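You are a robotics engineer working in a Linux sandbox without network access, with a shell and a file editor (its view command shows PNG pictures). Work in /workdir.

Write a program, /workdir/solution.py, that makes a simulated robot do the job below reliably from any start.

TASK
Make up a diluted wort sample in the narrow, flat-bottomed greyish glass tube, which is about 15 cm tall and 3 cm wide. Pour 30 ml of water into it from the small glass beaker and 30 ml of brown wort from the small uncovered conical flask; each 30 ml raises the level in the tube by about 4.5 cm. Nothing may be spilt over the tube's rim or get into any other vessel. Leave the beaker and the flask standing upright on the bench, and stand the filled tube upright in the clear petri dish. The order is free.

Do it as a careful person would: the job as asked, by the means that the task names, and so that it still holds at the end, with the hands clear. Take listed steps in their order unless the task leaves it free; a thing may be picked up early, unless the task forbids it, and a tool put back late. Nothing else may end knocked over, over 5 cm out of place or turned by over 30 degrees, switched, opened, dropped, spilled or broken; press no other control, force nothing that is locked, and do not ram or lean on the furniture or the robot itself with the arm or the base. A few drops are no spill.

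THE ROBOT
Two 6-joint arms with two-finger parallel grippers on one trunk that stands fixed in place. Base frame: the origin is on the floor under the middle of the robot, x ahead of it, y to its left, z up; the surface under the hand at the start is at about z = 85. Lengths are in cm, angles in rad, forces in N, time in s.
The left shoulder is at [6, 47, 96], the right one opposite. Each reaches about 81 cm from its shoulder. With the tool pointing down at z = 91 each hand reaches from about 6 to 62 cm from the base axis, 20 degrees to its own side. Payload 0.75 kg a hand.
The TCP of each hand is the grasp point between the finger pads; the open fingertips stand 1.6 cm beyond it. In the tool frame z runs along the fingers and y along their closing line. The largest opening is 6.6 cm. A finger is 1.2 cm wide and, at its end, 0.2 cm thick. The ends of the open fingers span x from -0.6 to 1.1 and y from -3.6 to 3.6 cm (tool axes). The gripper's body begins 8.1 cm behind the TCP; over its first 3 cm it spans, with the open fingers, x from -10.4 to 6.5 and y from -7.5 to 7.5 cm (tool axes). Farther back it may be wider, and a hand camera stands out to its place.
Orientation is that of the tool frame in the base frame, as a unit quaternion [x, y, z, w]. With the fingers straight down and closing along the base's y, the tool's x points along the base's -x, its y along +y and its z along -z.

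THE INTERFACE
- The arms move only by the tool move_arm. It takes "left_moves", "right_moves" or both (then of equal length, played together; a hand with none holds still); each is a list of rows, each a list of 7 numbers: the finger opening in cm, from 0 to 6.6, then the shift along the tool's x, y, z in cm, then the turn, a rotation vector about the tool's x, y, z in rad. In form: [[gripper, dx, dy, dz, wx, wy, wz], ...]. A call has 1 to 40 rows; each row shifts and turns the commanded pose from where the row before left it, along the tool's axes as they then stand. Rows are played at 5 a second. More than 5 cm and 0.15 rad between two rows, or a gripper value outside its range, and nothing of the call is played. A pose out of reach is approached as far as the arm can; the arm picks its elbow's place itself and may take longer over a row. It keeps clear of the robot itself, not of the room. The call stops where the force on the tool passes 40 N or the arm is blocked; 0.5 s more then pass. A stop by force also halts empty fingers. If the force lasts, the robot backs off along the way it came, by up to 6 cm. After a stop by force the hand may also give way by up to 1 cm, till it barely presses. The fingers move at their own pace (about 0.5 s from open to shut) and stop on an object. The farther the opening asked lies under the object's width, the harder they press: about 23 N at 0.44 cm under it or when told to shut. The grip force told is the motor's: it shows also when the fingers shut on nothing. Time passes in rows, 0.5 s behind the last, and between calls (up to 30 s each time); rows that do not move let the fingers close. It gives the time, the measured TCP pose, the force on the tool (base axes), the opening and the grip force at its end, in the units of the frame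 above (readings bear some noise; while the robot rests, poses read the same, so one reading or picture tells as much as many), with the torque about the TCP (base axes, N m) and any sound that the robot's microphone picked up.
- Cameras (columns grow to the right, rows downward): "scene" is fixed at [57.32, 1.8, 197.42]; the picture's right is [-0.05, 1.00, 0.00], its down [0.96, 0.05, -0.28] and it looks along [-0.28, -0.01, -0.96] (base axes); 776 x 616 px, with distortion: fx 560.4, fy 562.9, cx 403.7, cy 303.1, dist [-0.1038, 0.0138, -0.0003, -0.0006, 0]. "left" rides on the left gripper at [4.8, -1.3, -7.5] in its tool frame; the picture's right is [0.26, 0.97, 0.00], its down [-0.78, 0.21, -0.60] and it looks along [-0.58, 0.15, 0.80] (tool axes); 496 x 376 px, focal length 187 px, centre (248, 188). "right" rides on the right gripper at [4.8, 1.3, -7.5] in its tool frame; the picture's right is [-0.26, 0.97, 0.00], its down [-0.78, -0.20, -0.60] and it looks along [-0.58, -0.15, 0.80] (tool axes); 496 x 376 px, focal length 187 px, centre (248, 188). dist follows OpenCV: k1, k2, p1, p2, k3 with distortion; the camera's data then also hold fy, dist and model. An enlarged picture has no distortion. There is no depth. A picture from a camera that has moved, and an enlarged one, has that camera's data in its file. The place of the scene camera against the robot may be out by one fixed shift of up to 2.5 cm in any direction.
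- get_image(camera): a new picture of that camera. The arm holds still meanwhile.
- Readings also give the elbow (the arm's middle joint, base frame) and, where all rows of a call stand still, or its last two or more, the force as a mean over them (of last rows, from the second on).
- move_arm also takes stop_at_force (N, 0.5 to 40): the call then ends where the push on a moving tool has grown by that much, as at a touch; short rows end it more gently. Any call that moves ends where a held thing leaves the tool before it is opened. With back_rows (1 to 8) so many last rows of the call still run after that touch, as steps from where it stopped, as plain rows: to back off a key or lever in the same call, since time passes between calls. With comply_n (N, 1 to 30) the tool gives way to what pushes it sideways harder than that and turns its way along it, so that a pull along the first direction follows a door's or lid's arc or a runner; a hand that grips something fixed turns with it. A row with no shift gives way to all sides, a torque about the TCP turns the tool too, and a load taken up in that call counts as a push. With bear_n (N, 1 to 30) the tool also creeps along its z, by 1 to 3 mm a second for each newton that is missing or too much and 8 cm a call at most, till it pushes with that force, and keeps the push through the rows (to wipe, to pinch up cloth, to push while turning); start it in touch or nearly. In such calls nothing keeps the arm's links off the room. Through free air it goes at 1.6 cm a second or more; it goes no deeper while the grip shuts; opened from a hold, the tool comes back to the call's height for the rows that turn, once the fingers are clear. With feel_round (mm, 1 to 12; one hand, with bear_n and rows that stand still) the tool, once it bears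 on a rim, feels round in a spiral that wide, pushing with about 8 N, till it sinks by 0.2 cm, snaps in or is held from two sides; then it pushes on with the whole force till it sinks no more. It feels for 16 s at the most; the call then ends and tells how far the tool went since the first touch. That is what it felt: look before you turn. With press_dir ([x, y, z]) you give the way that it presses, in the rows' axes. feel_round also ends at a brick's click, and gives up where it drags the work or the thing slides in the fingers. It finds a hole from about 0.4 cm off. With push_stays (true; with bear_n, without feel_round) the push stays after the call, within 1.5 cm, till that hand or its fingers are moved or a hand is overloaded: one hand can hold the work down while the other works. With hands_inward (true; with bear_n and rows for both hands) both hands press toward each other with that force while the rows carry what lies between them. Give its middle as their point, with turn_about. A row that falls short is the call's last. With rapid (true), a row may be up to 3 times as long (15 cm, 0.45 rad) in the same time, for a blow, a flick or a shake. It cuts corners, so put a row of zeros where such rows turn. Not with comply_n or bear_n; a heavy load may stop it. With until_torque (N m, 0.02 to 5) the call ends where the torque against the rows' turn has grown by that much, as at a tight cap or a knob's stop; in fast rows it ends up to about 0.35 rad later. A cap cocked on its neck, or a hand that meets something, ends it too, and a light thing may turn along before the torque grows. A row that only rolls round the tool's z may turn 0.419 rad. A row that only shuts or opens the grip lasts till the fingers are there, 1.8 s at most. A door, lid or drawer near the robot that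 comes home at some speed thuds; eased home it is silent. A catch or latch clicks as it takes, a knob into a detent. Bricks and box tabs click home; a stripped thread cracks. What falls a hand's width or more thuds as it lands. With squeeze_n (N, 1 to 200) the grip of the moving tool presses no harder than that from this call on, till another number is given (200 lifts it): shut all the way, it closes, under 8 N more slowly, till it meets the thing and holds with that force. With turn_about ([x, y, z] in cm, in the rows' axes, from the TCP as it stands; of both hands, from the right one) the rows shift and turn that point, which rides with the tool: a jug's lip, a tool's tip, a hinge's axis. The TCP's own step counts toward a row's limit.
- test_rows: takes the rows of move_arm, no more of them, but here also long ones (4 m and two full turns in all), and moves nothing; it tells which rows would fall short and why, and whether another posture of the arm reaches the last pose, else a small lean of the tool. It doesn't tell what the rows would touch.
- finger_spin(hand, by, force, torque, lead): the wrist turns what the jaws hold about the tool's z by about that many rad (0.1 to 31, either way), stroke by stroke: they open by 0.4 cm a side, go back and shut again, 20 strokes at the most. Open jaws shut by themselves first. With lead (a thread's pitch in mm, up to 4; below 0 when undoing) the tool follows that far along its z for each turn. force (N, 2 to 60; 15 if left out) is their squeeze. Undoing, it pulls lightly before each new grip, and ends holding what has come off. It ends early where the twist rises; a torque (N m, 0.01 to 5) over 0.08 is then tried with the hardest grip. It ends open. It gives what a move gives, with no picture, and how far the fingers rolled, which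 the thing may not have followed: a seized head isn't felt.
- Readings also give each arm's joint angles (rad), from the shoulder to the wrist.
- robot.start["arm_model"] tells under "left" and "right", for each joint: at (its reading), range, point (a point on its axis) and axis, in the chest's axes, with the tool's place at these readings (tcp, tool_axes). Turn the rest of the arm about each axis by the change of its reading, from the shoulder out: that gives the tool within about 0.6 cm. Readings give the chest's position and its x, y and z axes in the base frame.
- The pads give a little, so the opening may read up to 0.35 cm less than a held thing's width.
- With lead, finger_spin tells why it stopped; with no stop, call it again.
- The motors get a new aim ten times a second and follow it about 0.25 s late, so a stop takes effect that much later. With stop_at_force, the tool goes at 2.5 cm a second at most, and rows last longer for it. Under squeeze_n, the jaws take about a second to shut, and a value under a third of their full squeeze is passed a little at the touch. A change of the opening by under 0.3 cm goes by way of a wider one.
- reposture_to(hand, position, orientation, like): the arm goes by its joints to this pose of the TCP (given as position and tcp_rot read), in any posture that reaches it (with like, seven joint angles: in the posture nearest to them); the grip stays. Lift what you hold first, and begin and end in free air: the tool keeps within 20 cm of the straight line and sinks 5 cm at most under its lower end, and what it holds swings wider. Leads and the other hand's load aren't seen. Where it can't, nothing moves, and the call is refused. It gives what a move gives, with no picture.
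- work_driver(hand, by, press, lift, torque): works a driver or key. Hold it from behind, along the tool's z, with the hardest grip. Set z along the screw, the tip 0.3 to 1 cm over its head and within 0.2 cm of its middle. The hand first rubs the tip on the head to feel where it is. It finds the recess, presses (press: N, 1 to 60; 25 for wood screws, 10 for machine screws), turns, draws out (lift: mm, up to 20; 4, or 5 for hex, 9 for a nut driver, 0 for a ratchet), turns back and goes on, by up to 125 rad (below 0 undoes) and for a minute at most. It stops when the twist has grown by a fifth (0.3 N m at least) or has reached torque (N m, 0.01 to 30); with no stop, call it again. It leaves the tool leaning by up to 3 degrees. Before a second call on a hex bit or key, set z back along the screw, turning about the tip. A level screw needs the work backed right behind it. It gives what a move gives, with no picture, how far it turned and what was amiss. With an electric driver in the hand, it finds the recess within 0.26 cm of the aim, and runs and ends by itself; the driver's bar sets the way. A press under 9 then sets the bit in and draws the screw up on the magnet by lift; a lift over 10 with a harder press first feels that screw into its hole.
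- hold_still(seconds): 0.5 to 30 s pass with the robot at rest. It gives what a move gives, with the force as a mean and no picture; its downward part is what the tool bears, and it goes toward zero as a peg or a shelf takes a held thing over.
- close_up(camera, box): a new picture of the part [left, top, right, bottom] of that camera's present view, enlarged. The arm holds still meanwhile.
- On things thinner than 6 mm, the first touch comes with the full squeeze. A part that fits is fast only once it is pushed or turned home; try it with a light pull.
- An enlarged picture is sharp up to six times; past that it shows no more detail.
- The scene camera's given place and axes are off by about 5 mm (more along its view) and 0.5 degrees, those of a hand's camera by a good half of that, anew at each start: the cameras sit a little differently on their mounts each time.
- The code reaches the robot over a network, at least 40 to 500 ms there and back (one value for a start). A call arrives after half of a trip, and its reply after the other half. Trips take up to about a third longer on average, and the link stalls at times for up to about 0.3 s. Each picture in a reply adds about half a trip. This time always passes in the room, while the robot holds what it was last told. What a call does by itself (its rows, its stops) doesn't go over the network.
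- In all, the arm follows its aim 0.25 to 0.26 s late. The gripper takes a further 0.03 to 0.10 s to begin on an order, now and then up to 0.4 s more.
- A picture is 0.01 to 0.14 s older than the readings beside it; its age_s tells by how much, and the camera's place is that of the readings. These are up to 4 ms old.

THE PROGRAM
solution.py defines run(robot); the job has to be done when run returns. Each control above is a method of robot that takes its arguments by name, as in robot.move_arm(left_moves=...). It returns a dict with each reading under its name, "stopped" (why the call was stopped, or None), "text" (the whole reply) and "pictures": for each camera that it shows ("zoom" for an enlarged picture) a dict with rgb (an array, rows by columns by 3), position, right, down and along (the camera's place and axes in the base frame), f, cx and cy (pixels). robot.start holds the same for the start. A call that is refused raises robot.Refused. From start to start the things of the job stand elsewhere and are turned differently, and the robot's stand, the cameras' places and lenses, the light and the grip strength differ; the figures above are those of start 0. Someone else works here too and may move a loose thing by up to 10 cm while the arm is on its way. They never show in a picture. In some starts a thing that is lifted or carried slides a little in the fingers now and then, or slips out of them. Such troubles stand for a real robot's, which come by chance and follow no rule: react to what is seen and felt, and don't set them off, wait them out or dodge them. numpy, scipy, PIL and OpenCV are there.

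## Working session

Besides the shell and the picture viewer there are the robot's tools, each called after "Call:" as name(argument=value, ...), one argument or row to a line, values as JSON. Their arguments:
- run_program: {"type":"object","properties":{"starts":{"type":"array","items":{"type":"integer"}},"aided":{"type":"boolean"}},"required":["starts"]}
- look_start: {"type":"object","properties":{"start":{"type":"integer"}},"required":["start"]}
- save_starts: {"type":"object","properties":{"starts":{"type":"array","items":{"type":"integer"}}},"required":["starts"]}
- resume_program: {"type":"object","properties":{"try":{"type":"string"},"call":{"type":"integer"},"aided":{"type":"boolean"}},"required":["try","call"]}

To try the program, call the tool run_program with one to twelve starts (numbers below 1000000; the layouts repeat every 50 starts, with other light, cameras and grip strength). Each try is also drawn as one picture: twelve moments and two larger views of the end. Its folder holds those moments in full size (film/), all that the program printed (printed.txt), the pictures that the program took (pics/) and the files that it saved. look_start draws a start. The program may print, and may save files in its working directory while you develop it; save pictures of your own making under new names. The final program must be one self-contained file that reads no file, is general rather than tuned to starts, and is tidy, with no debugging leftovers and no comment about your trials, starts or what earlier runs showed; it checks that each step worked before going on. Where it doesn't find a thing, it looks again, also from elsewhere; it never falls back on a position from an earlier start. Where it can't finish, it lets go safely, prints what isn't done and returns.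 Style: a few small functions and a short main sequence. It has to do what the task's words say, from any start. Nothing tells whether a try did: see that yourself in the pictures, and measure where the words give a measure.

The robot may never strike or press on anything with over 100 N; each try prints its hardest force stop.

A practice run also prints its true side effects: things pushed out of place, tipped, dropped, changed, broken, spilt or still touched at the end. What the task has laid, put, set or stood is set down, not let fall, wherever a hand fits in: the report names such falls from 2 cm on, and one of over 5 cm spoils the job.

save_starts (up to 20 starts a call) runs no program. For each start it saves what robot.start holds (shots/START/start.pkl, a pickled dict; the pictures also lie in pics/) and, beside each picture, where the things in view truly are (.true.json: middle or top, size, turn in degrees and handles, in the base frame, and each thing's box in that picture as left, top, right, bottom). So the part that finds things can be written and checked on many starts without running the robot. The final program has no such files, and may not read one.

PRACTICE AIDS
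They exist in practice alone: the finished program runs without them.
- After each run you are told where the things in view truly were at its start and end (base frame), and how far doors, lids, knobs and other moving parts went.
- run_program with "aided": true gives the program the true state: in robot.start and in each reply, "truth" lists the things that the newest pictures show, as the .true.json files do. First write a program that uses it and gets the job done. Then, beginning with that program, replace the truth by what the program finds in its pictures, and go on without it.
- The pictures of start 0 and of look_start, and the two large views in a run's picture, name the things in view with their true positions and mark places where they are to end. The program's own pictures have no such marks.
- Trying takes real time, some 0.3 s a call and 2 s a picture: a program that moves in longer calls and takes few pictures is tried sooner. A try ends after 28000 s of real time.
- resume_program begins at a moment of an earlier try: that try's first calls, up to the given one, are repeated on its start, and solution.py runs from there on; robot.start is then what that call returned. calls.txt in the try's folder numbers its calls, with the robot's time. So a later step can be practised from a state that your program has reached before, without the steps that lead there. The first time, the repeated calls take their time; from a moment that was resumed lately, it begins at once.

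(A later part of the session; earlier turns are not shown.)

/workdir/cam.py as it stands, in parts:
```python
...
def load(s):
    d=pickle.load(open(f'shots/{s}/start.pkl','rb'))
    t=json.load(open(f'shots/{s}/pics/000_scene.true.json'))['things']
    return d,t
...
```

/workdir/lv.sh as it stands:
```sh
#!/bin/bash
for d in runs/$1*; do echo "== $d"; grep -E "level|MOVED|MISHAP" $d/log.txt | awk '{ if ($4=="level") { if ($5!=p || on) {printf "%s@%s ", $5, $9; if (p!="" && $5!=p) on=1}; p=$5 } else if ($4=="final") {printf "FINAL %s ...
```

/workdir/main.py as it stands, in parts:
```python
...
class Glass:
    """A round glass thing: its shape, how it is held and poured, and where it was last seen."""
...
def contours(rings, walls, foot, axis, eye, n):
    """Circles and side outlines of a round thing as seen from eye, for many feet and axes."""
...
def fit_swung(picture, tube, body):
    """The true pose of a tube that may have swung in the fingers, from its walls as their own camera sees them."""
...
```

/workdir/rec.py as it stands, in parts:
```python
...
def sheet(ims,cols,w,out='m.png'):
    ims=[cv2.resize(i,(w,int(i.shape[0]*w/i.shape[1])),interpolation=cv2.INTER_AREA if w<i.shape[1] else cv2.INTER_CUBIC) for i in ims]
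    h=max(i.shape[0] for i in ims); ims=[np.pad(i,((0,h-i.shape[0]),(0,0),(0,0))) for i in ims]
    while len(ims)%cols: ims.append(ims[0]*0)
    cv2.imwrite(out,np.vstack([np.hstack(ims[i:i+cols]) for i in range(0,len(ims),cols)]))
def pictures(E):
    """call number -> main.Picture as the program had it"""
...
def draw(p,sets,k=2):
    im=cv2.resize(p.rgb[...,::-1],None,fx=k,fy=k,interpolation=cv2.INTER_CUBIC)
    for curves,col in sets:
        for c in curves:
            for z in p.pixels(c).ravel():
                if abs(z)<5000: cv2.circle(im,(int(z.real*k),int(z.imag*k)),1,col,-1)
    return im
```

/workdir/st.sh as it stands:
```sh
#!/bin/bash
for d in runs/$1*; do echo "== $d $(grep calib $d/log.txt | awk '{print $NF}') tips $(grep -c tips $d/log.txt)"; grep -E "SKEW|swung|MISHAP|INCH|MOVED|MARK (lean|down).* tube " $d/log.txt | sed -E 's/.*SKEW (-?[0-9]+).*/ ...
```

Call:
run_program(
  starts=[1000,1054,1106,1159,1210,1262,1314,1374,1426,1478],
  aided=true,
)

```text
start 1000: the program ran to its end; ended at 688 s after 322 calls; force stops 0; side effects: none; picture: runs/034_start1000/film.png
truly, at the start (base frame, cm): small beaker middle [35.2, 1.8, 89.8], turned 123.0 degrees; comparison tube middle [34.9, 12.5, 92.5], turned -115.0 degrees; culture bench top [55.0, -30.0, 85.0], turned 180.0 degrees; small wort flask middle [40.4, 22.5, 92.1], turned 70.0 degrees; petri dish middle [55.5, -13.8, 85.7], turned -137.0 degrees; paper cover middle [47.2, 53.0, 101.0], turned -177.0 degrees; paper cover middle [35.5, 69.6, 101.3], turned -177.0 degrees; paper cover middle [39.3, 42.3, 89.3], turned 180.0 degrees; paper cover middle [47.1, 64.5, 100.9], turned -156.0 degrees; large wort flask middle [47.2, 53.0, 93.8], turned -177.0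 degrees; large wort flask middle [35.5, 69.6, 93.8], turned -177.0 degrees; large water flask middle [47.1, 64.5, 93.8], turned -156.0 degrees; bath lid middle [64.8, 39.5, 104.4], turned -126.0 degrees; bath ring middle [64.8, 39.5, 103.2], turned 180.0 degrees; paper cover middle [47.4, 77.5, 100.9], turned -157.0 degrees; bath lid middle [64.8, 57.1, 104.4], turned -160.0 degrees
truly, at the end (base frame, cm): small beaker middle [35.8, 1.9, 89.8], turned 137.0 degrees; comparison tube middle [55.7, -12.8, 92.9], turned -94.0 degrees; culture bench top [55.0, -30.0, 85.0], turned 180.0 degrees; small wort flask middle [40.6, 22.0, 92.1], turned 69.0 degrees; petri dish middle [55.5, -13.8, 85.7], turned -137.0 degrees; paper cover middle [39.3, 42.3, 89.3], turned 180.0 degrees
truly, parts that move: bath temperature dial turns from 0 (shut) to 300 (open) degrees: 0 at the start, 0 to 0 on the way, 0 at the end; bath power button slides from 0 (shut) to 2 (open) mm: -0 at the start, -0 to -0 on the way, -0 at the end; second bench drawer slides from 0 (shut) to 360 (open) mm: 30 at the start, 30 to 30 on the way, 30 at the end
Done: the tube stands in the dish, filled to 9.4 cm.

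start 1054: the program ran to its end; ended at 762 s after 384 calls; force stops 0; side effects: flask was dropped, not set down; small wort flask was let fall 8 cm into its place; picture: runs/034_start1054/film.png
truly, at the start (base frame, cm): small beaker middle [46.3, -6.4, 89.8], turned 60.0 degrees; comparison tube middle [39.2, 6.6, 92.5], turned 19.0 degrees; culture bench top [55.0, -35.0, 85.0], turned 180.0 degrees; small wort flask middle [41.5, 18.7, 92.1], turned 167.0 degrees; petri dish middle [58.9, -11.4, 85.7], turned 19.0 degrees; paper cover middle [47.2, 48.0, 101.0], turned -177.0 degrees; paper cover middle [35.5, 64.6, 101.3], turned -177.0 degrees; paper cover middle [47.1, 59.5, 100.9], turned -156.0 degrees; paper cover middle [39.3, 37.3, 89.3], turned 180.0 degrees; large wort flask middle [47.2, 48.0, 93.8], turned -177.0 degrees; large wort flask middle [35.5, 64.6, 93.8], turned -177.0 degrees; large water flask middle [47.1, 59.5, 93.8], turned -156.0 degrees; paper cover middle [47.4, 72.5, 100.9], turned -157.0 degrees; bath lid middle [64.8, 52.1, 104.4], turned -160.0 degrees; bath ring middle [64.8, 52.1, 103.2], turned 180.0 degrees; bath lid middle [64.8, 34.5, 104.4], turned -126.0 degrees
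truly, at the end (base frame, cm): small beaker middle [41.8, -30.5, 89.8], turned 102.0 degrees; comparison tube middle [59.0, -11.7, 92.9], turned 22.0 degrees; culture bench top [55.0, -35.0, 85.0], turned 180.0 degrees; small wort flask middle [42.7, 16.8, 92.1], turned 171.0 degrees; petri dish middle [58.9, -11.4, 85.7], turned 19.0 degrees; paper cover middle [39.3, 37.3, 89.3], turned 180.0 degrees; paper cover middle [47.2, 48.0, 101.0], turned -177.0 degrees
truly, parts that move: bath temperature dial turns from 0 (shut) to 300 (open) degrees: 0 at the start, 0 to 0 on the way, 0 at the end; bath power button slides from 0 (shut) to 2 (open) mm: -0 at the start, -0 to -0 on the way, -0 at the end; hot plate dial turns from 0 (shut) to 270 (open) degrees: 0 at the start, 0 to 0 on the way, 0 at the end; second bench drawer slides from 0 (shut) to 360 (open) mm: 30 at the start, 30 to 30 on the way, 30 at the end; third bench drawer slides from 0 (shut) to 360 (open) mm: 0 at the start, 0 to 0 on the way, 0 at the end; fourth bench drawer slides from 0 (shut) to 360 (open) mm: 0 at the start, 0 to 0 on the way, 0 at the end
Mishap: stopped in row 11 (left hand): the held thing left the tool; the commanded pose is now the measured one
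Mishap: stopped in row 14 (left hand): the held thing left the tool; the commanded pose is now the measured one
Done: the tube stands in the dish, filled to 9.1 cm.

start 1106: the program ran to its end; ended at 661 s after 328 calls; force stops 0; side effects: none; picture: runs/034_start1106/film.png
truly, at the start (base frame, cm): small beaker middle [35.1, -6.0, 89.8], turned -151.0 degrees; comparison tube middle [51.0, 2.7, 92.5], turned -19.0 degrees; culture bench top [55.0, -40.0, 85.0], turned -180.0 degrees; small wort flask middle [44.1, 13.5, 92.1], turned -92.0 degrees; petri dish middle [65.6, -15.3, 85.7], turned 163.0 degrees; paper cover middle [35.5, 59.6, 101.3], turned -177.0 degrees; paper cover middle [47.2, 43.0, 101.0], turned -177.0 degrees; paper cover middle [47.1, 54.5, 100.9], turned -155.0 degrees; large wort flask middle [35.5, 59.6, 93.8], turned -177.0 degrees; paper cover middle [47.4, 67.5, 100.9], turned -157.0 degrees; large wort flask middle [47.2, 43.0, 93.8], turned -177.0 degrees; large water flask middle [47.1, 54.5, 93.8], turned -155.0 degrees; paper cover middle [39.3, 32.3, 89.3], turned 180.0 degrees; large water flask middle [47.4, 67.5, 93.8], turned -157.0 degrees; bath lid middle [64.8, 47.1, 104.4], turned -160.0 degrees; bath ring middle [64.8, 47.1, 103.2], turned -180.0 degrees
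truly, at the end (base frame, cm): small beaker middle [34.6, -5.8, 89.8], turned -151.0 degrees; comparison tube middle [63.7, -16.0, 92.9], turned -29.0 degrees; culture bench top [55.0, -40.0, 85.0], turned -180.0 degrees; small wort flask middle [43.8, 13.9, 92.1], turned -93.0 degrees; petri dish middle [65.6, -15.3, 85.7], turned 163.0 degrees; paper cover middle [39.3, 32.3, 89.3], turned 180.0 degrees; paper cover middle [47.2, 43.0, 101.0], turned -177.0 degrees; paper cover middle [35.5, 59.6, 101.3], turned -177.0 degrees
truly, parts that move: bath temperature dial turns from 0 (shut) to 300 (open) degrees: 0 at the start, 0 to 0 on the way, 0 at the end; bath power button slides from 0 (shut) to 2 (open) mm: -0 at the start, -0 to -0 on the way, -0 at the end; second bench drawer slides from 0 (shut) to 360 (open) mm: 30 at the start, 30 to 30 on the way, 30 at the end
Done: the tube stands in the dish, filled to 9.6 cm.

start 1159: the program ran to its end; ended at 572 s after 328 calls; force stops 0; side effects: none; picture: runs/034_start1159/film.png
truly, at the start (base frame, cm): small beaker middle [36.6, -8.6, 89.8], turned -150.0 degrees; comparison tube middle [51.5, 7.0, 92.5], turned 124.0 degrees; culture bench top [55.0, -35.0, 85.0], turned -180.0 degrees; small wort flask middle [46.9, 20.7, 92.1], turned -84.0 degrees; petri dish middle [54.4, -15.8, 85.7], turned -63.0 degrees; paper cover middle [47.2, 48.0, 101.0], turned -177.0 degrees; paper cover middle [35.5, 64.6, 101.3], turned -177.0 degrees; paper cover middle [47.1, 59.5, 100.9], turned -155.0 degrees; paper cover middle [39.3, 37.3, 89.3], turned 180.0 degrees; large wort flask middle [47.2, 48.0, 93.8], turned -177.0 degrees; thin glass rod middle [56.9, -60.8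, 109.2], turned 180.0 degrees; large wort flask middle [35.5, 64.6, 93.8], turned -177.0 degrees; large water flask middle [47.1, 59.5, 93.8], turned -155.0 degrees; indicator flask middle [56.4, -61.0, 104.5], turned 180.0 degrees; paper cover middle [47.4, 72.5, 100.9], turned -157.0 degrees; hot plate dial middle [44.4, -68.5, 93.1], turned to 0.0 degrees (shut 0.0, open 270.0)
truly, at the end (base frame, cm): small beaker middle [36.3, -10.1, 89.8], turned -152.0 degrees; comparison tube middle [53.5, -17.6, 92.9], turned 145.0 degrees; culture bench top [55.0, -35.0, 85.0], turned -180.0 degrees; small wort flask middle [46.8, 20.6, 92.1], turned -82.0 degrees; petri dish middle [54.4, -15.8, 85.7], turned -63.0 degrees; paper cover middle [39.3, 37.3, 89.3], turned 180.0 degrees; paper cover middle [47.2, 48.0, 101.0], turned -177.0 degrees
truly, parts that move: hot plate dial turns from 0 (shut) to 270 (open) degrees: 0 at the start, 0 to 0 on the way, 0 at the end; bath temperature dial turns from 0 (shut) to 300 (open) degrees: 0 at the start, 0 to 0 on the way, 0 at the end; bath power button slides from 0 (shut) to 2 (open) mm: -0 at the start, -0 to -0 on the way, -0 at the end; second bench drawer slides from 0 (shut) to 360 (open) mm: 30 at the start, 30 to 30 on the way, 30 at the end
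Done: the tube stands in the dish, filled to 9.1 cm.

start 1210: the program ran to its end; ended at 688 s after 354 calls; force stops 0; side effects: none; picture: runs/034_start1210/film.png
truly, at the start (base frame, cm): small beaker middle [50.8, 4.0, 89.8], turned 169.0 degrees; comparison tube middle [53.0, 17.6, 92.5], turned 15.0 degrees; culture bench top [60.0, -25.0, 85.0], turned -180.0 degrees; small wort flask middle [44.0, 36.4, 92.1], turned 24.0 degrees; petri dish middle [70.0, 10.1, 85.7], turned 176.0 degrees; hot plate dial middle [49.4, -58.5, 93.1], turned to 0.0 degrees (shut 0.0, open 270.0); thin glass rod middle [61.9, -50.8, 109.2], turned 180.0 degrees; indicator flask middle [61.4, -51.0, 104.5], turned 180.0 degrees; hot plate middle [61.7, -52.5, 90.0], turned 180.0 degrees; bath power button middle [60.4, 21.7, 95.2], slid to -0.0 (shut 0.0, open 0.2)
truly, at the end (base frame, cm): small beaker middle [42.1, 23.1, 89.8], turned -173.0 degrees; comparison tube middle [69.2, 9.2, 92.9], turned -23.0 degrees; culture bench top [60.0, -25.0, 85.0], turned -180.0 degrees; small wort flask middle [43.8, 35.7, 92.1], turned 18.0 degrees; petri dish middle [70.0, 10.1, 85.7], turned 176.0 degrees
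truly, parts that move: hot plate dial turns from 0 (shut) to 270 (open) degrees: 0 at the start, 0 to 0 on the way, 0 at the end; bath power button slides from 0 (shut) to 2 (open) mm: -0 at the start, -0 to -0 on the way, -0 at the end; bath temperature dial turns from 0 (shut) to 300 (open) degrees: 0 at the start, 0 to 0 on the way, 0 at the end; third bench drawer slides from 0 (shut) to 360 (open) mm: 0 at the start, 0 to 0 on the way, 0 at the end; second bench drawer slides from 0 (shut) to 360 (open) mm: 30 at the start, 30 to 30 on the way, 30 at the end
Done: the tube stands in the dish, filled to 9.7 cm.

start 1262: the program ran to its end; ended at 707 s after 330 calls; force stops 0; side effects: none; picture: runs/034_start1262/film.png
truly, at the start (base frame, cm): small beaker middle [35.5, -3.6, 89.8], turned 9.0 degrees; comparison tube middle [50.0, 18.0, 92.5], turned -96.0 degrees; culture bench top [55.0, -30.0, 85.0], turned -180.0 degrees; small wort flask middle [41.8, 32.6, 92.1], turned 71.0 degrees; petri dish middle [58.3, -3.6, 85.7], turned 49.0 degrees; paper cover middle [47.2, 53.0, 101.0], turned -177.0 degrees; paper cover middle [35.5, 69.6, 101.3], turned -177.0 degrees; paper cover middle [39.3, 42.3, 89.3], turned 180.0 degrees; paper cover middle [47.1, 64.5, 100.9], turned -155.0 degrees; thin glass rod middle [56.9, -55.8, 109.2], turned 180.0 degrees; large wort flask middle [47.2, 53.0, 93.8], turned -177.0 degrees; indicator flask middle [56.4, -56.0, 104.5], turned 180.0 degrees; hot plate dial middle [44.4, -63.5, 93.1], turned to 0.0 degrees (shut 0.0, open 270.0); large wort flask middle [35.5, 69.6, 93.8], turned -177.0 degrees; large water flask middle [47.1, 64.5, 93.8], turned -155.0 degrees; bath lid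 middle [64.8, 39.5, 104.4], turned -126.0 degrees
truly, at the end (base frame, cm): small beaker middle [35.9, -3.7, 89.8], turned 19.0 degrees; comparison tube middle [58.5, -3.5, 92.9], turned -130.0 degrees; culture bench top [55.0, -30.0, 85.0], turned -180.0 degrees; small wort flask middle [41.8, 32.4, 92.1], turned 71.0 degrees; petri dish middle [58.3, -3.6, 85.7], turned 49.0 degrees; paper cover middle [39.3, 42.3, 89.3], turned 180.0 degrees
truly, parts that move: hot plate dial turns from 0 (shut) to 270 (open) degrees: 0 at the start, 0 to 0 on the way, 0 at the end; bath temperature dial turns from 0 (shut) to 300 (open) degrees: 0 at the start, 0 to 0 on the way, 0 at the end; bath power button slides from 0 (shut) to 2 (open) mm: -0 at the start, -0 to -0 on the way, -0 at the end; second bench drawer slides from 0 (shut) to 360 (open) mm: 30 at the start, 30 to 30 on the way, 30 at the end; third bench drawer slides from 0 (shut) to 360 (open) mm: 0 at the start, 0 to 0 on the way, 0 at the end; fourth bench drawer slides from 0 (shut) to 360 (open) mm: 0 at the start, 0 to 0 on the way, 0 at the end
Done: the tube stands in the dish, filled to 9.2 cm.

start 1314: the program ran to its end; ended at 710 s after 401 calls; force stops 2, the hardest at 40 N; side effects: none; picture: runs/034_start1314/film.png
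truly, at the start (base frame, cm): small beaker middle [54.9, 0.6, 89.8], turned 63.0 degrees; comparison tube middle [34.8, 17.5, 92.5], turned -138.0 degrees; culture bench top [55.0, -30.0, 85.0], turned -180.0 degrees; small wort flask middle [37.7, 32.6, 92.1], turned -26.0 degrees; petri dish middle [59.6, -17.3, 85.7], turned 21.0 degrees; paper cover middle [47.2, 53.0, 101.0], turned -177.0 degrees; paper cover middle [35.5, 69.6, 101.3], turned -177.0 degrees; paper cover middle [39.3, 42.3, 89.3], turned 180.0 degrees; paper cover middle [47.1, 64.5, 100.9], turned -155.0 degrees; thin glass rod middle [56.9, -55.8, 109.2], turned 180.0 degrees; large wort flask middle [47.2, 53.0, 93.8], turned -177.0 degrees; indicator flask middle [56.4, -56.0, 104.5], turned 180.0 degrees; hot plate dial middle [44.4, -63.5, 93.1], turned to 0.0 degrees (shut 0.0, open 270.0); large wort flask middle [35.5, 69.6, 93.8], turned -177.0 degrees; large water flask middle [47.1, 64.5, 93.8], turned -155.0 degrees; bath lid middle [64.8, 39.5, 104.4], turned -126.0 degrees
truly, at the end (base frame, cm): small beaker middle [38.1, 5.8, 89.8], turned 103.0 degrees; comparison tube middle [59.5, -17.1, 92.9], turned -133.0 degrees; culture bench top [55.0, -30.0, 85.0], turned -180.0 degrees; small wort flask middle [38.2, 31.8, 92.1], turned -27.0 degrees; petri dish middle [59.6, -17.3, 85.7], turned 21.0 degrees; paper cover middle [39.3, 42.3, 89.3], turned 180.0 degrees
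truly, parts that move: hot plate dial turns from 0 (shut) to 270 (open) degrees: 0 at the start, 0 to 0 on the way, 0 at the end; bath temperature dial turns from 0 (shut) to 300 (open) degrees: 0 at the start, 0 to 0 on the way, 0 at the end; bath power button slides from 0 (shut) to 2 (open) mm: -0 at the start, -0 to -0 on the way, -0 at the end; second bench drawer slides from 0 (shut) to 360 (open) mm: 30 at the start, 30 to 30 on the way, 30 at the end
Mishap: stopped in row 4 (left hand): the force on the tool passed its limit at 40 N (the readings are from after the stop); the commanded pose is now the measured one
Done: the tube stands in the dish, filled to 9.6 cm.

start 1374: the program ran to its end; ended at 566 s after 316 calls; force stops 0; side effects: none; picture: runs/034_start1374/film.png
truly, at the start (base frame, cm): small beaker middle [39.7, -16.3, 89.8], turned -37.0 degrees; comparison tube middle [51.5, 11.4, 92.5], turned 109.0 degrees; culture bench top [55.0, -35.0, 85.0], turned -180.0 degrees; small wort flask middle [42.2, 14.4, 92.1], turned 91.0 degrees; petri dish middle [55.1, -14.6, 85.7], turned -7.0 degrees; paper cover middle [47.2, 48.0, 101.0], turned -177.0 degrees; paper cover middle [35.5, 64.6, 101.3], turned -177.0 degrees; paper cover middle [47.1, 59.5, 100.9], turned -155.0 degrees; paper cover middle [39.3, 37.3, 89.3], turned 180.0 degrees; large wort flask middle [47.2, 48.0, 93.8], turned -177.0 degrees; large wort flask middle [35.5, 64.6, 93.8], turned -177.0 degrees; large water flask middle [47.1, 59.5, 93.8], turned -155.0 degrees; paper cover middle [47.4, 72.5, 100.9], turned -157.0 degrees; bath lid middle [64.8, 52.1, 104.4], turned -160.0 degrees; bath ring middle [64.8, 52.1, 103.2], turned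 -180.0 degrees; bath lid middle [64.8, 34.5, 104.4], turned -126.0 degrees
truly, at the end (base frame, cm): small beaker middle [39.7, -15.9, 89.8], turned -30.0 degrees; comparison tube middle [53.7, -14.7, 92.9], turned 67.0 degrees; culture bench top [55.0, -35.0, 85.0], turned -180.0 degrees; small wort flask middle [41.9, 14.3, 92.1], turned 87.0 degrees; petri dish middle [55.1, -14.6, 85.7], turned -7.0 degrees; paper cover middle [39.3, 37.3, 89.3], turned 180.0 degrees; paper cover middle [47.2, 48.0, 101.0], turned -177.0 degrees
truly, parts that move: bath temperature dial turns from 0 (shut) to 300 (open) degrees: 0 at the start, 0 to 0 on the way, 0 at the end; bath power button slides from 0 (shut) to 2 (open) mm: -0 at the start, -0 to -0 on the way, -0 at the end; second bench drawer slides from 0 (shut) to 360 (open) mm: 30 at the start, 30 to 30 on the way, 30 at the end
Done: the tube stands in the dish, filled to 9.5 cm.

start 1426: the program ran to its end; ended at 581 s after 322 calls; force stops 0; side effects: none; picture: runs/034_start1426/film.png
truly, at the start (base frame, cm): small beaker middle [31.1, -6.9, 89.8], turned -174.0 degrees; comparison tube middle [43.2, 7.2, 92.5], turned -146.0 degrees; culture bench top [55.0, -35.0, 85.0], turned -180.0 degrees; small wort flask middle [43.9, 23.0, 92.1], turned -161.0 degrees; petri dish middle [55.8, -21.2, 85.7], turned -88.0 degrees; paper cover middle [47.2, 48.0, 101.0], turned -177.0 degrees; paper cover middle [35.5, 64.6, 101.3], turned -177.0 degrees; paper cover middle [47.1, 59.5, 100.9], turned -155.0 degrees; paper cover middle [39.3, 37.3, 89.3], turned 180.0 degrees; large wort flask middle [47.2, 48.0, 93.8], turned -177.0 degrees; large wort flask middle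 [35.5, 64.6, 93.8], turned -177.0 degrees; large water flask middle [47.1, 59.5, 93.8], turned -155.0 degrees; paper cover middle [47.4, 72.5, 100.9], turned -157.0 degrees; bath lid middle [64.8, 52.1, 104.4], turned -160.0 degrees; bath ring middle [64.8, 52.1, 103.2], turned -180.0 degrees; bath lid middle [64.8, 34.5, 104.4], turned -126.0 degrees
truly, at the end (base frame, cm): small beaker middle [30.8, -7.6, 89.8], turned -178.0 degrees; comparison tube middle [55.2, -21.3, 92.9], turned -166.0 degrees; culture bench top [55.0, -35.0, 85.0], turned -180.0 degrees; small wort flask middle [43.5, 23.2, 92.1], turned -161.0 degrees; petri dish middle [55.8, -21.2, 85.7], turned -88.0 degrees; paper cover middle [39.3, 37.3, 89.3], turned 180.0 degrees; paper cover middle [47.2, 48.0, 101.0], turned -177.0 degrees
truly, parts that move: bath temperature dial turns from 0 (shut) to 300 (open) degrees: 0 at the start, 0 to 0 on the way, 0 at the end; bath power button slides from 0 (shut) to 2 (open) mm: -0 at the start, -0 to -0 on the way, -0 at the end; third bench drawer slides from 0 (shut) to 360 (open) mm: 0 at the start, 0 to 0 on the way, 0 at the end; second bench drawer slides from 0 (shut) to 360 (open) mm: 30 at the start, 30 to 30 on the way, 30 at the end
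Done: the tube stands in the dish, filled to 9.4 cm.

start 1478: the program ran to its end; ended at 600 s after 330 calls; force stops 0; side effects: none; picture: runs/034_start1478/film.png
truly, at the start (base frame, cm): small beaker middle [32.5, -13.5, 89.8], turned 130.0 degrees; comparison tube middle [51.5, 14.8, 92.5], turned 168.0 degrees; culture bench top [55.0, -35.0, 85.0], turned -180.0 degrees; small wort flask middle [45.1, 25.3, 92.1], turned -180.0 degrees; petri dish middle [64.5, -2.0, 85.7], turned -56.0 degrees; paper cover middle [47.2, 48.0, 101.0], turned -177.0 degrees; paper cover middle [35.5, 64.6, 101.3], turned -177.0 degrees; paper cover middle [47.1, 59.5, 100.9], turned -155.0 degrees; paper cover middle [39.3, 37.3, 89.3], turned 180.0 degrees; large wort flask middle [47.2, 48.0, 93.8], turned -177.0 degrees; thin glass rod middle [56.9, -60.8, 109.2], turned 180.0 degrees; large wort flask middle [35.5, 64.6, 93.8], turned -177.0 degrees; large water flask middle [47.1, 59.5, 93.8], turned -155.0 degrees; indicator flask middle [56.4, -61.0, 104.5], turned 180.0 degrees; paper cover middle [47.4, 72.5, 100.9], turned -157.0 degrees; hot plate dial middle [44.4, -68.5, 93.1], turned to 0.0 degrees (shut 0.0, open 270.0)
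truly, at the end (base frame, cm): small beaker middle [33.0, -13.8, 89.8], turned 130.0 degrees; comparison tube middle [64.5, -2.1, 92.9], turned 40.0 degrees; culture bench top [55.0, -35.0, 85.0], turned -180.0 degrees; small wort flask middle [45.2, 24.3, 92.1], turned 179.0 degrees; petri dish middle [64.5, -2.0, 85.7], turned -56.0 degrees; paper cover middle [39.3, 37.3, 89.3], turned 180.0 degrees; paper cover middle [47.2, 48.0, 101.0], turned -177.0 degrees
truly, parts that move: hot plate dial turns from 0 (shut) to 270 (open) degrees: 0 at the start, 0 to 0 on the way, 0 at the end; bath temperature dial turns from 0 (shut) to 300 (open) degrees: 0 at the start, 0 to 0 on the way, 0 at the end; bath power button slides from 0 (shut) to 2 (open) mm: -0 at the start, -0 to -0 on the way, -0 at the end; second bench drawer slides from 0 (shut) to 360 (open) mm: 30 at the start, 30 to 30 on the way, 30 at the end
Done: the tube stands in the dish, filled to 9.5 cm.
```

```bash
cd /workdir; grep -n -B8 -A8 "MISHAP" runs/034_start1054/log.txt | cut -c1-200 | grep -v ' fit '; echo; grep -n -B10 -A8 -e "MISHAP" -e INCH runs/034_start1314/log.txt | cut -c1-200| grep -v ' fit '
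```

```text
90-#118 t=301 survey [('flask', array([-0.72,  0.21])), ('beaker', array([-0.42,  0.23])), ('dish', array([-0.65,  0.38])), ('tube', array([-0.53,  0.19]))]
91-#118 t=301 plan flask left 1 [ 0.28 -1.87 -0.24 13.11 17.   -0.2   0.03] 0.14 [1.53 2.37 1.02 2.13 1.02 2.37 1.2  3.11]
92-#118 t=301 watch [ 0.93 21.06 29.47  1.  ] -0.06 [0.92 1.71 1.49 3.32 2.51]
93-#122 t=320 MARK hover flask w=6.60 tilt 0.2 true 0 true-believed [ 0.78 -0.3  -4.88] lag [-0.05  0.09 -0.12]
95-#126 t=324 MARK before grip flask w=6.60 tilt 0.2 true 0 true-believed [ 0.82 -0.23 -0.02] lag [-0.11  0.01  0.02]
96-#128 t=327 MARK gripped flask w=3.27 tilt 0.4 true 1 true-believed [ 0.81 -0.17  0.29] lag [ 0.03  0.14 -0.29]
97-#129 t=330 move_arm TEXT ['stopped in row 11 (left hand): the held thing left the tool; the commanded pose is now the measured one'] stopped in row 11 (left hand): the held thing left the tool; the
98:#129 t=330 MISHAP stopped in row 11 (left hand): the held thing left the tool; the commanded pose is now the measured one
103-#137 t=341 survey [('flask', array([-0.73,  0.19])), ('beaker', array([-0.42,  0.24])), ('dish', array([-0.66,  0.37])), ('tube', array([-0.54,  0.2 ]))]
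104-#137 t=341 plan flask left 1 [ 0.28 -1.92 -0.2  17.   11.34 -0.03 -0.18] 0.13 [1.23 1.53 1.19 2.01 1.19 2.4  1.18 3.12]
105-#137 t=341 watch [ 0.91 21.16 29.42  1.  ] -0.06 [0.94 1.78 1.49 3.36 2.5 ]
106-#141 t=358 MARK hover flask w=6.60 tilt 0.3 true 0 true-believed [ 0.67 -0.24 -4.98] lag [ 0.08  0.03 -0.02]
108-#144 t=361 MARK before grip flask w=6.60 tilt 0.2 true 0 true-believed [ 0.76 -0.05 -0.08] lag [-0.01 -0.15  0.08]
109-#146 t=364 MARK gripped flask w=3.24 tilt 0.5 true 0 true-believed [ 0.54 -0.05 -0.06] lag [ 0.06 -0.12  0.06]
110-#147 t=368 move_arm TEXT ['stopped in row 14 (left hand): the held thing left the tool; the commanded pose is now the measured one'] stopped in row 14 (left hand): the held thing left the tool; th
111:#147 t=368 MISHAP stopped in row 14 (left hand): the held thing left the tool; the commanded pose is now the measured one
117-#156 t=376 survey [('flask', array([-0.66,  0.21])), ('beaker', array([-0.41,  0.24])), ('dish', array([-0.68,  0.35])), ('tube', array([-0.54,  0.18]))]
118-#156 t=376 plan flask left 1 [ 0.27 -1.84 -0.32 11.66 14.94  0.15  0.13] 0.12 [1.75 2.91 1.12 2.08 1.12 2.28 1.24 2.98]
119-#156 t=376 watch [ 0.96 21.02 29.81  1.  ] -0.04 [0.92 1.72 1.5  3.31 2.59]

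29-#65 t=201 survey [('flask', array([0.21, 0.18])), ('beaker', array([0.14, 0.23])), ('dish', array([0.06, 0.38])), ('tube', array([0.17, 0.21]))]
30-#65 t=201 plan beaker left -1 [ 1.    6.64  0.73  5.5  14.73 -0.02 -0.5 ] -1.16 [0.43 1.53 0.43 2.11 1.17 1.3 ]
31-#70 t=223 MARK hover beaker w=6.60 tilt 0.2 true 0 true-believed [-0.18 -0.28 -4.9 ] lag [ 0.03  0.04 -0.05]
34-#80 t=230 MARK before grip beaker w=6.60 tilt 0.1 true 0 true-believed [-0.14 -0.23 -0.18] lag [-0.01  0.01  0.23]
35-#82 t=236 MARK gripped beaker w=0.75 tilt 0.5 true 1 true-believed [-0.22  0.27  0.27] lag [ 0.    0.1  -0.19]
36-#83 t=238 MARK ~ beaker w=0.68 tilt 0.6 true 3 true-believed [-0.4   0.13  0.16] lag [ 0.09  0.19 -0.2 ]
37-#83 t=238 MARK lifted beaker w=0.68 tilt 0.6 true 3 true-believed [-0.4   0.13  0.16] lag [ 0.09  0.19 -0.2 ]
38-#84 t=239 move_arm TEXT ['stopped in row 4 (left hand): the force on the tool passed its limit at 40 N (the readings are from after the stop); the commanded pose is now the measured one'] stopped i
39:#84 t=239 INCH [-0.73  1.04  0.42 -0.27  1.19  0.51]
40-#87 t=243 move_arm TEXT ['stopped in row 4 (left hand): the force on the tool passed its limit at 40 N (the readings are from after the stop); the commanded pose is now the measured one'] stopped i
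41:#87 t=243 MISHAP stopped in row 4 (left hand): the force on the tool passed its limit at 40 N (the readings are from after the stop); the commanded pose is now the measured one
42-#88 t=244 MARK ~ beaker w=0.68 tilt 0.6 true 4 true-believed [-0.44  0.15  0.1 ] lag [-0.07  0.13 -0.32]
43-#90 t=246 MARK ~ beaker w=0.68 tilt 0.6 true 3 true-believed [-0.39  0.11  0.18] lag [ 0.08  0.08 -0.3 ]
44-#93 t=248 MARK held beaker w=0.68 tilt 0.2 true 3 true-believed [-0.44  0.16  0.15] lag [-0.01  0.02  0.  ]
45-#94 t=250 MARK ~ beaker w=0.68 tilt 0.3 true 4 true-believed [-0.48  0.13  0.13] lag [-0.15 -0.05 -0.16]
46-#95 t=251 MARK ~ beaker w=0.67 tilt 0.3 true 4 true-believed [-0.36  0.15  0.1 ] lag [-0.16 -0.07 -0.03]
47-#96 t=252 MARK ~ beaker w=0.67 tilt 0.4 true 4 true-believed [-0.4   0.12  0.16] lag [-0.23 -0.03 -0.08]
48-#97 t=254 MARK ~ beaker w=0.67 tilt 0.4 true 4 true-believed [-0.43  0.11  0.1 ] lag [-0.21 -0.12  0.17]
49-#98 t=255 MARK ~ beaker w=0.67 tilt 0.6 true 4 true-believed [-0.36  0.09  0.09] lag [-0.19 -0.18  0.17]
```

```bash
cd /workdir; bash st.sh 034; python3 aim.py 034; bash lv.sh 034 | grep -o -e '==.*' -e 'FINAL.*' | tr '\n' ' '
```

```text
== runs/034_start1000 0.087 tips 19
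fit -0.44 (0.55) true 1; down -1.7 true 2 | fit 0.3 (0.84) true 1; down -1.7 true 0 | 
== runs/034_start1054 0.08 tips 16
fit 0.56 (0.68) true 1; down -1.1 true 1 | #129 t=330 MISHAP stopped in row 11 (left hand): the held thing left the tool; the command #147 t=368 MISHAP stopped in row 14 (left hand): the held thing left the tool; the command fit 1.14 (0.86) true 1; down -1.7 true 1 | 
== runs/034_start1106 0.09 tips 24
fit -3.43 (0.68) true 0; down -1.1 true 0 | fit -10.52 (0.86) true 2; fit 3.15 (0.88) true 11; down -1.7 true 10 | 
== runs/034_start1159 0.104 tips 20
fit 2.36 (0.55) true 2; down -1.1 true 2 | fit -9.09 (0.82) true 1; fit 3.28 (0.85) true 9; down -1.7 true 9 | 
== runs/034_start1210 0.089 tips 17
fit 2.76 (0.54) true 2; down -1.1 true 1 | fit -1.23 (0.67) true 2; down -1.7 true 1 | 
== runs/034_start1262 0.082 tips 19
fit 1.64 (0.74) true 1; down -1.7 true 2 | fit 0.38 (0.72) true 2; down -1.7 true 2 | 
== runs/034_start1314 0.142 tips 23
#84 t=239 INCH [-0.73  1.04  0.42 -0.27  1.19  0.51] #87 t=243 MISHAP stopped in row 4 (left hand): the force on the tool passed its limit at 4 fit 0.63 (0.86) true 2; down -1.1 true 2 | 
== runs/034_start1374 0.084 tips 17
fit 0.88 (0.84) true 3; down 1.3 true 3 | fit 6.07 (0.83) true 3; fit 1.83 (0.83) true 7; down -1.7 true 6 | 
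== runs/034_start1426 0.079 tips 17
fit 0.31 (0.73) true 2; down -1.1 true 1 | fit 5.32 (0.83) true 1; fit 2.3 (0.86) true 6; down -1.7 true 4 | 
== runs/034_start1478 0.084 tips 17
fit -0.82 (0.73) true 1; down -1.7 true 1 | fit 1. (0.83) true 2; down -1.7 true 1 | 
034_1000 | [-.83 -.14 1.65] bel [-.45 -.06 1.79] az -.1 | [-.62 .06 1.14] bel [-.52 -.05 1.17] az 1.7
034_1054 | [-.6  .02 1.7 ] bel [-.31 -.12 1.76] az 1.0 | [-.51 -.09 .83] bel [-.53 -.04 .94] az -1.3
034_1106 | [-.22 .11 1.79] bel [-.42 .16 1.69] az 1.4 | [-.51 .01 .97] bel [-.52 .07 1.2 ] az -1.7
034_1159 | [-.28 .24 2.25] bel [-.41 -.06 1.86] az -1.5 | [-.32 -.09 1.53] bel [-.67 .02 1.47] az -.4
034_1210 | [-.5 -.08 1.67] bel [-.37 -.04 1.89] az -.1 | [-.57 .38 .98] bel [-.42 .05 1.16] az .3
034_1262 | [-.22 .17 1.83] bel [-.31 .09 1.94] az 1.0 | [-.6 -.01 .98] bel [-.45 -.07 1.08] az -1.1
034_1314 | [-.56 .07 1.8 ] bel [-.27 .12 1.97] az -.2 | [-.98 -.05 .93] bel [-.46 .  1.1 ] az 1.0
034_1374 | [-.5  .14 1.75] bel [-.31 .08 1.83] az .7 | [-.56 -.06 .81] bel [-.53 .02 .85] az -1.1
034_1426 | [-.46 .18 1.29] bel [-.43 -.01 1.39] az .9 | [-.28 -.06 .96] bel [-.49 -.02 1.02] az -.5
034_1478 | [-.4 .2 1.7] bel [-.29 .04 1.72] az .7 | [-.51 .07 1.04] bel [-.45 -.03 1.07] az -1.7
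flask [-0.46  0.09  1.74 -0.36  0.02  1.78] [0.18 0.12 0.22 0.06 0.09 0.16]
beaker [-0.55  0.02  1.02 -0.51 -0.01  1.11] [0.18 0.13 0.19 0.07 0.04 0.16]
== runs/034_start1000 FINAL 4.70 FINAL 6.75 FINAL 8.60 FINAL 9.40 == runs/034_start1054 FINAL 4.95 FINAL 6.75 FINAL 9.05 == runs/034_start1106 FINAL 4.75 FINAL 6.35 FINAL 8.20 FINAL 9.40 == runs/034_start1159 FINAL 4.95 FINAL 6.40 FINAL 8.95 == runs/034_start1210 FINAL 4.60 FINAL 5.30 FINAL 9.60 == runs/034_start1262 FINAL 4.45 FINAL 6.10 FINAL 7.75 FINAL 8.85 == runs/034_start1314 FINAL 4.65 FINAL 6.10 FINAL 8.85 FINAL 9.80 == runs/034_start1374 FINAL 4.95 FINAL 6.70 FINAL 8.80 FINAL 9.50 == runs/034_start1426 FINAL 4.80 FINAL 6.70 FINAL 8.30 FINAL 9.25 == runs/034_start1478 FINAL 4.90 FINAL 6.95 FINAL 8.85 FINAL 9.35 
```

```bash
cd /workdir; for s in 1106 1159 1374 1426 1000 1262; do echo == $s; grep -e swung -e "plan tube" runs/034_start$s/log.txt | tail -3 | cut -c1-150; done; cat show2.py; cat sw.py
```

```text
== 1106
#284 t=588 plan tube right -1 [ 0.54  2.95 -0.62 17.    9.75  0.04  0.24] 0.11 [1.28 1.47 0.96 2.72 0.96 4.81]
#298 t=615 swung [-0.1 -0.3] [-10.52   3.34] 0.86
#301 t=620 swung [0.   0.06] [ 3.15 -0.07] 0.88
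== 1159
#284 t=512 plan tube right -1 [ 0.59  3.14 -0.19 16.95 15.61  0.06 -0.2 ] 0.13 [1.03 0.84 1.02 2.57 1.02 3.75]
#298 t=535 swung [-0.01 -0.72] [-9.09  1.46] 0.82
#301 t=538 swung [ 0.   -0.05] [ 3.28 -0.32] 0.85
== 1374
#272 t=500 plan tube right 1 [ 0.73 -0.95  0.17 15.51 16.41  0.12  0.14] 0.12 [1.11 1.09 1.07 2.14 1.   1.44]
#287 t=525 swung [0.14 0.28] [ 6.07 -0.65] 0.83
#290 t=529 swung [-0.07 -0.08] [ 1.83 -0.38] 0.83
== 1426
#277 t=516 plan tube right 1 [ 0.61 -0.32 -1.14 14.76 17.    0.12 -0.1 ] 0.13 [1.48 1.19 1.3  2.98 1.15 4.03]
#292 t=543 swung [-0.11  0.58] [ 5.32 -2.79] 0.83
#295 t=546 swung [-0.02 -0.22] [ 2.3  -0.33] 0.86
== 1000
#65 t=228 swung [0.17 0.29] [-0.44  0.47] 0.55
#283 t=614 plan tube right -1 [ 0.53  2.94 -0.12  5.5  15.12  0.26  0.2 ] -0.05 [0.83 0.74 0.83 2.08 1.08 3.11]
#298 t=646 swung [ 0.19 -0.27] [0.3  0.18] 0.84
== 1262
#67 t=254 swung [0.26 0.25] [1.64 0.35] 0.74
#290 t=633 plan tube right 1 [ 0.55 -1.12 -0.01 15.08  8.27  0.05  0.07] 0.11 [1.25 1.73 0.95 2.22 0.95 2.17]
#303 t=660 swung [ 0.25 -0.36] [0.38 1.91] 0.72
"""show2.py run:n,n,n ... : middle strips of hand close-ups"""
import sys,cv2,rec,numpy as np
ims=[]
for a in sys.argv[1:]:
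    run,ns=a.split(':'); E=rec.load('runs/'+run); P={e['n']:e for e in E if e.get('pics')}
    for n in map(int,ns.split(',')):
        im=cv2.imread(P[n]['file'])[::-1,::-1][:,150:346].copy(); cv2.putText(im,run[-3:]+':'+str(n),(3,15),0,.5,(0,0,255),1); ims.append(im)
rec.sheet(ims,6,260)
"""offline: swings between random working poses keep one IK branch"""
import numpy as np, off, main as M
lab=off.setup(2); bad=0; n=0
for arm in lab.arms:
    poses=list(M.showing_poses(lab,arm))+[M.pose((14,25*arm.side,118),-1.2*arm.side,np.pi)]
    for g in (lab.flask,lab.beaker):
        c=M.plan(lab,g)
        poses.append(M.lip_pose(c.route[1])@c.grasp if c.arm is arm else M.watching_pose(lab,arm,c))
    for a in poses:
        for b in poses:
            arm.goal=arm.joints(a); w=arm.safest_way(arm.joints(b)); n+=1
            if abs(arm.joints(arm.forward(w))-w).max()>1e-3: bad+=1
print(n,bad)
```

```bash
cd /workdir; cat > k1.py <<'E'
import sys,cv2,rec,numpy as np, main as M
ims=[]
for a in sys.argv[1:]:
    run,ns=a.split(':'); E=rec.load('runs/'+run); P=rec.pictures(E)
    for n in map(int,ns.split(',')):
        p=P[n](); m=[e for e in E if e['n']==n and e['call']=='mark' and e['mark']=='lean'][0]
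        tube=M.Glass("tube", ((1.56, 0), (1.56, 15)), ((1.56, 0), (1.56, 15)),grip_at=(0, 11.2))
        b=m['believed']; s=M.fit_swung(p,tube,b)
        c=lambda T:M.contours(tube.rings,tube.profile,T[:3,3],T[:3,2],p.eye,90)
        im=rec.draw(p,[(c(b),(0,255,0)),(c(s),(0,0,255))])[::-1,::-1].copy(); cv2.putText(im,a,(3,25),0,.8,(0,0,255),2); ims.append(im)
rec.sheet(ims,2,800)
E
python3 k1.py 034_start1106:298 034_start1159:298 034_start1374:287 034_start1000:298
```

```text
(no output)
```

View /workdir/m.png

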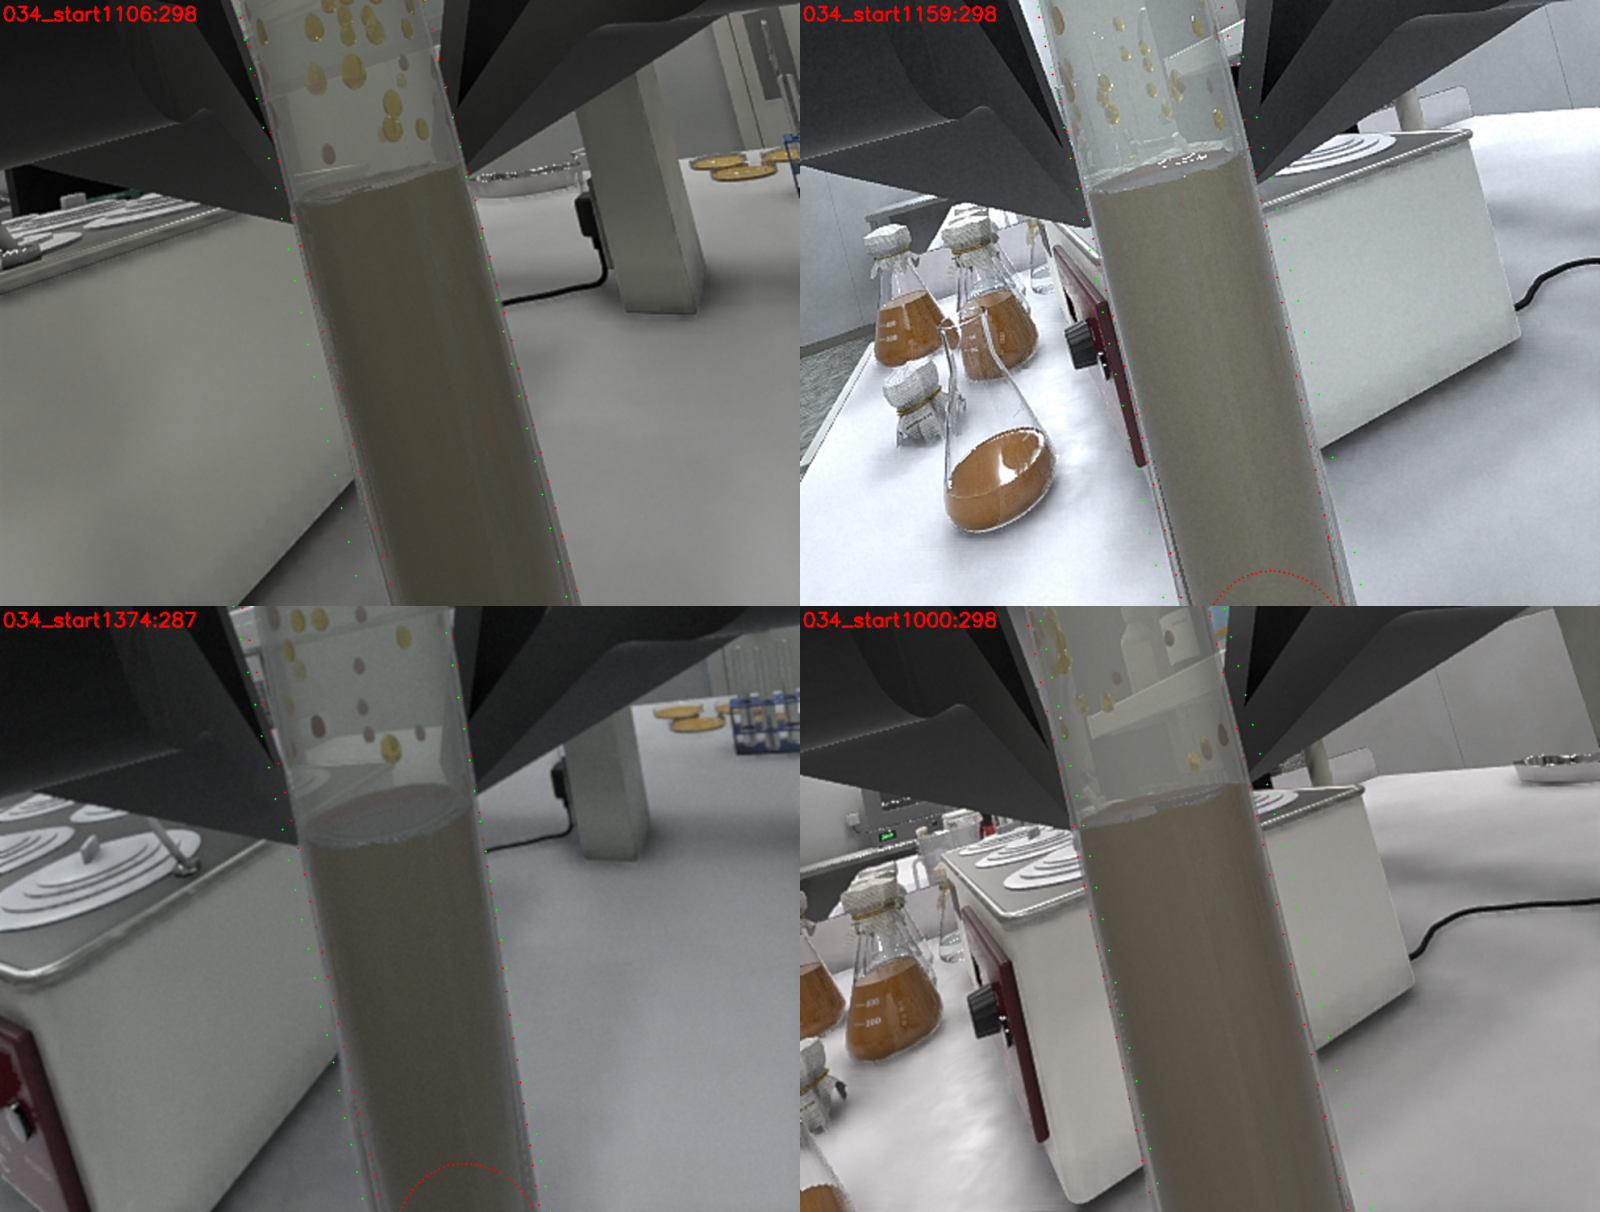

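```bash
cd /workdir; cat > k2.py <<'E'
import sys,cv2,rec,numpy as np, main as M
ims=[]
for a in sys.argv[1:]:
    run,ns=a.split(':'); E=rec.load('runs/'+run); P=rec.pictures(E)
    for n in map(int,ns.split(',')):
        p=P[n-1](); m=[e for e in E if e['n']==n and e['call']=='mark' and e['mark']=='lean'][0]
        tube=M.Glass("tube", ((1.56, 0), (1.56, 15)), ((1.56, 0), (1.56, 15)),grip_at=(0, 11.2))
        b=m['believed']
        c=lambda T:M.contours(tube.rings,tube.profile,T[:3,3],T[:3,2],p.eye,60)
        im=rec.draw(p,[(c(b),(0,255,0))])[::-1,::-1].copy(); cv2.putText(im,a,(3,25),0,.8,(0,0,255),2); ims.append(im)
rec.sheet(ims,2,800)
E
python3 k2.py 034_start1106:298 034_start1159:298 034_start1374:287 034_start1000:65
```

```text
(no output)
```

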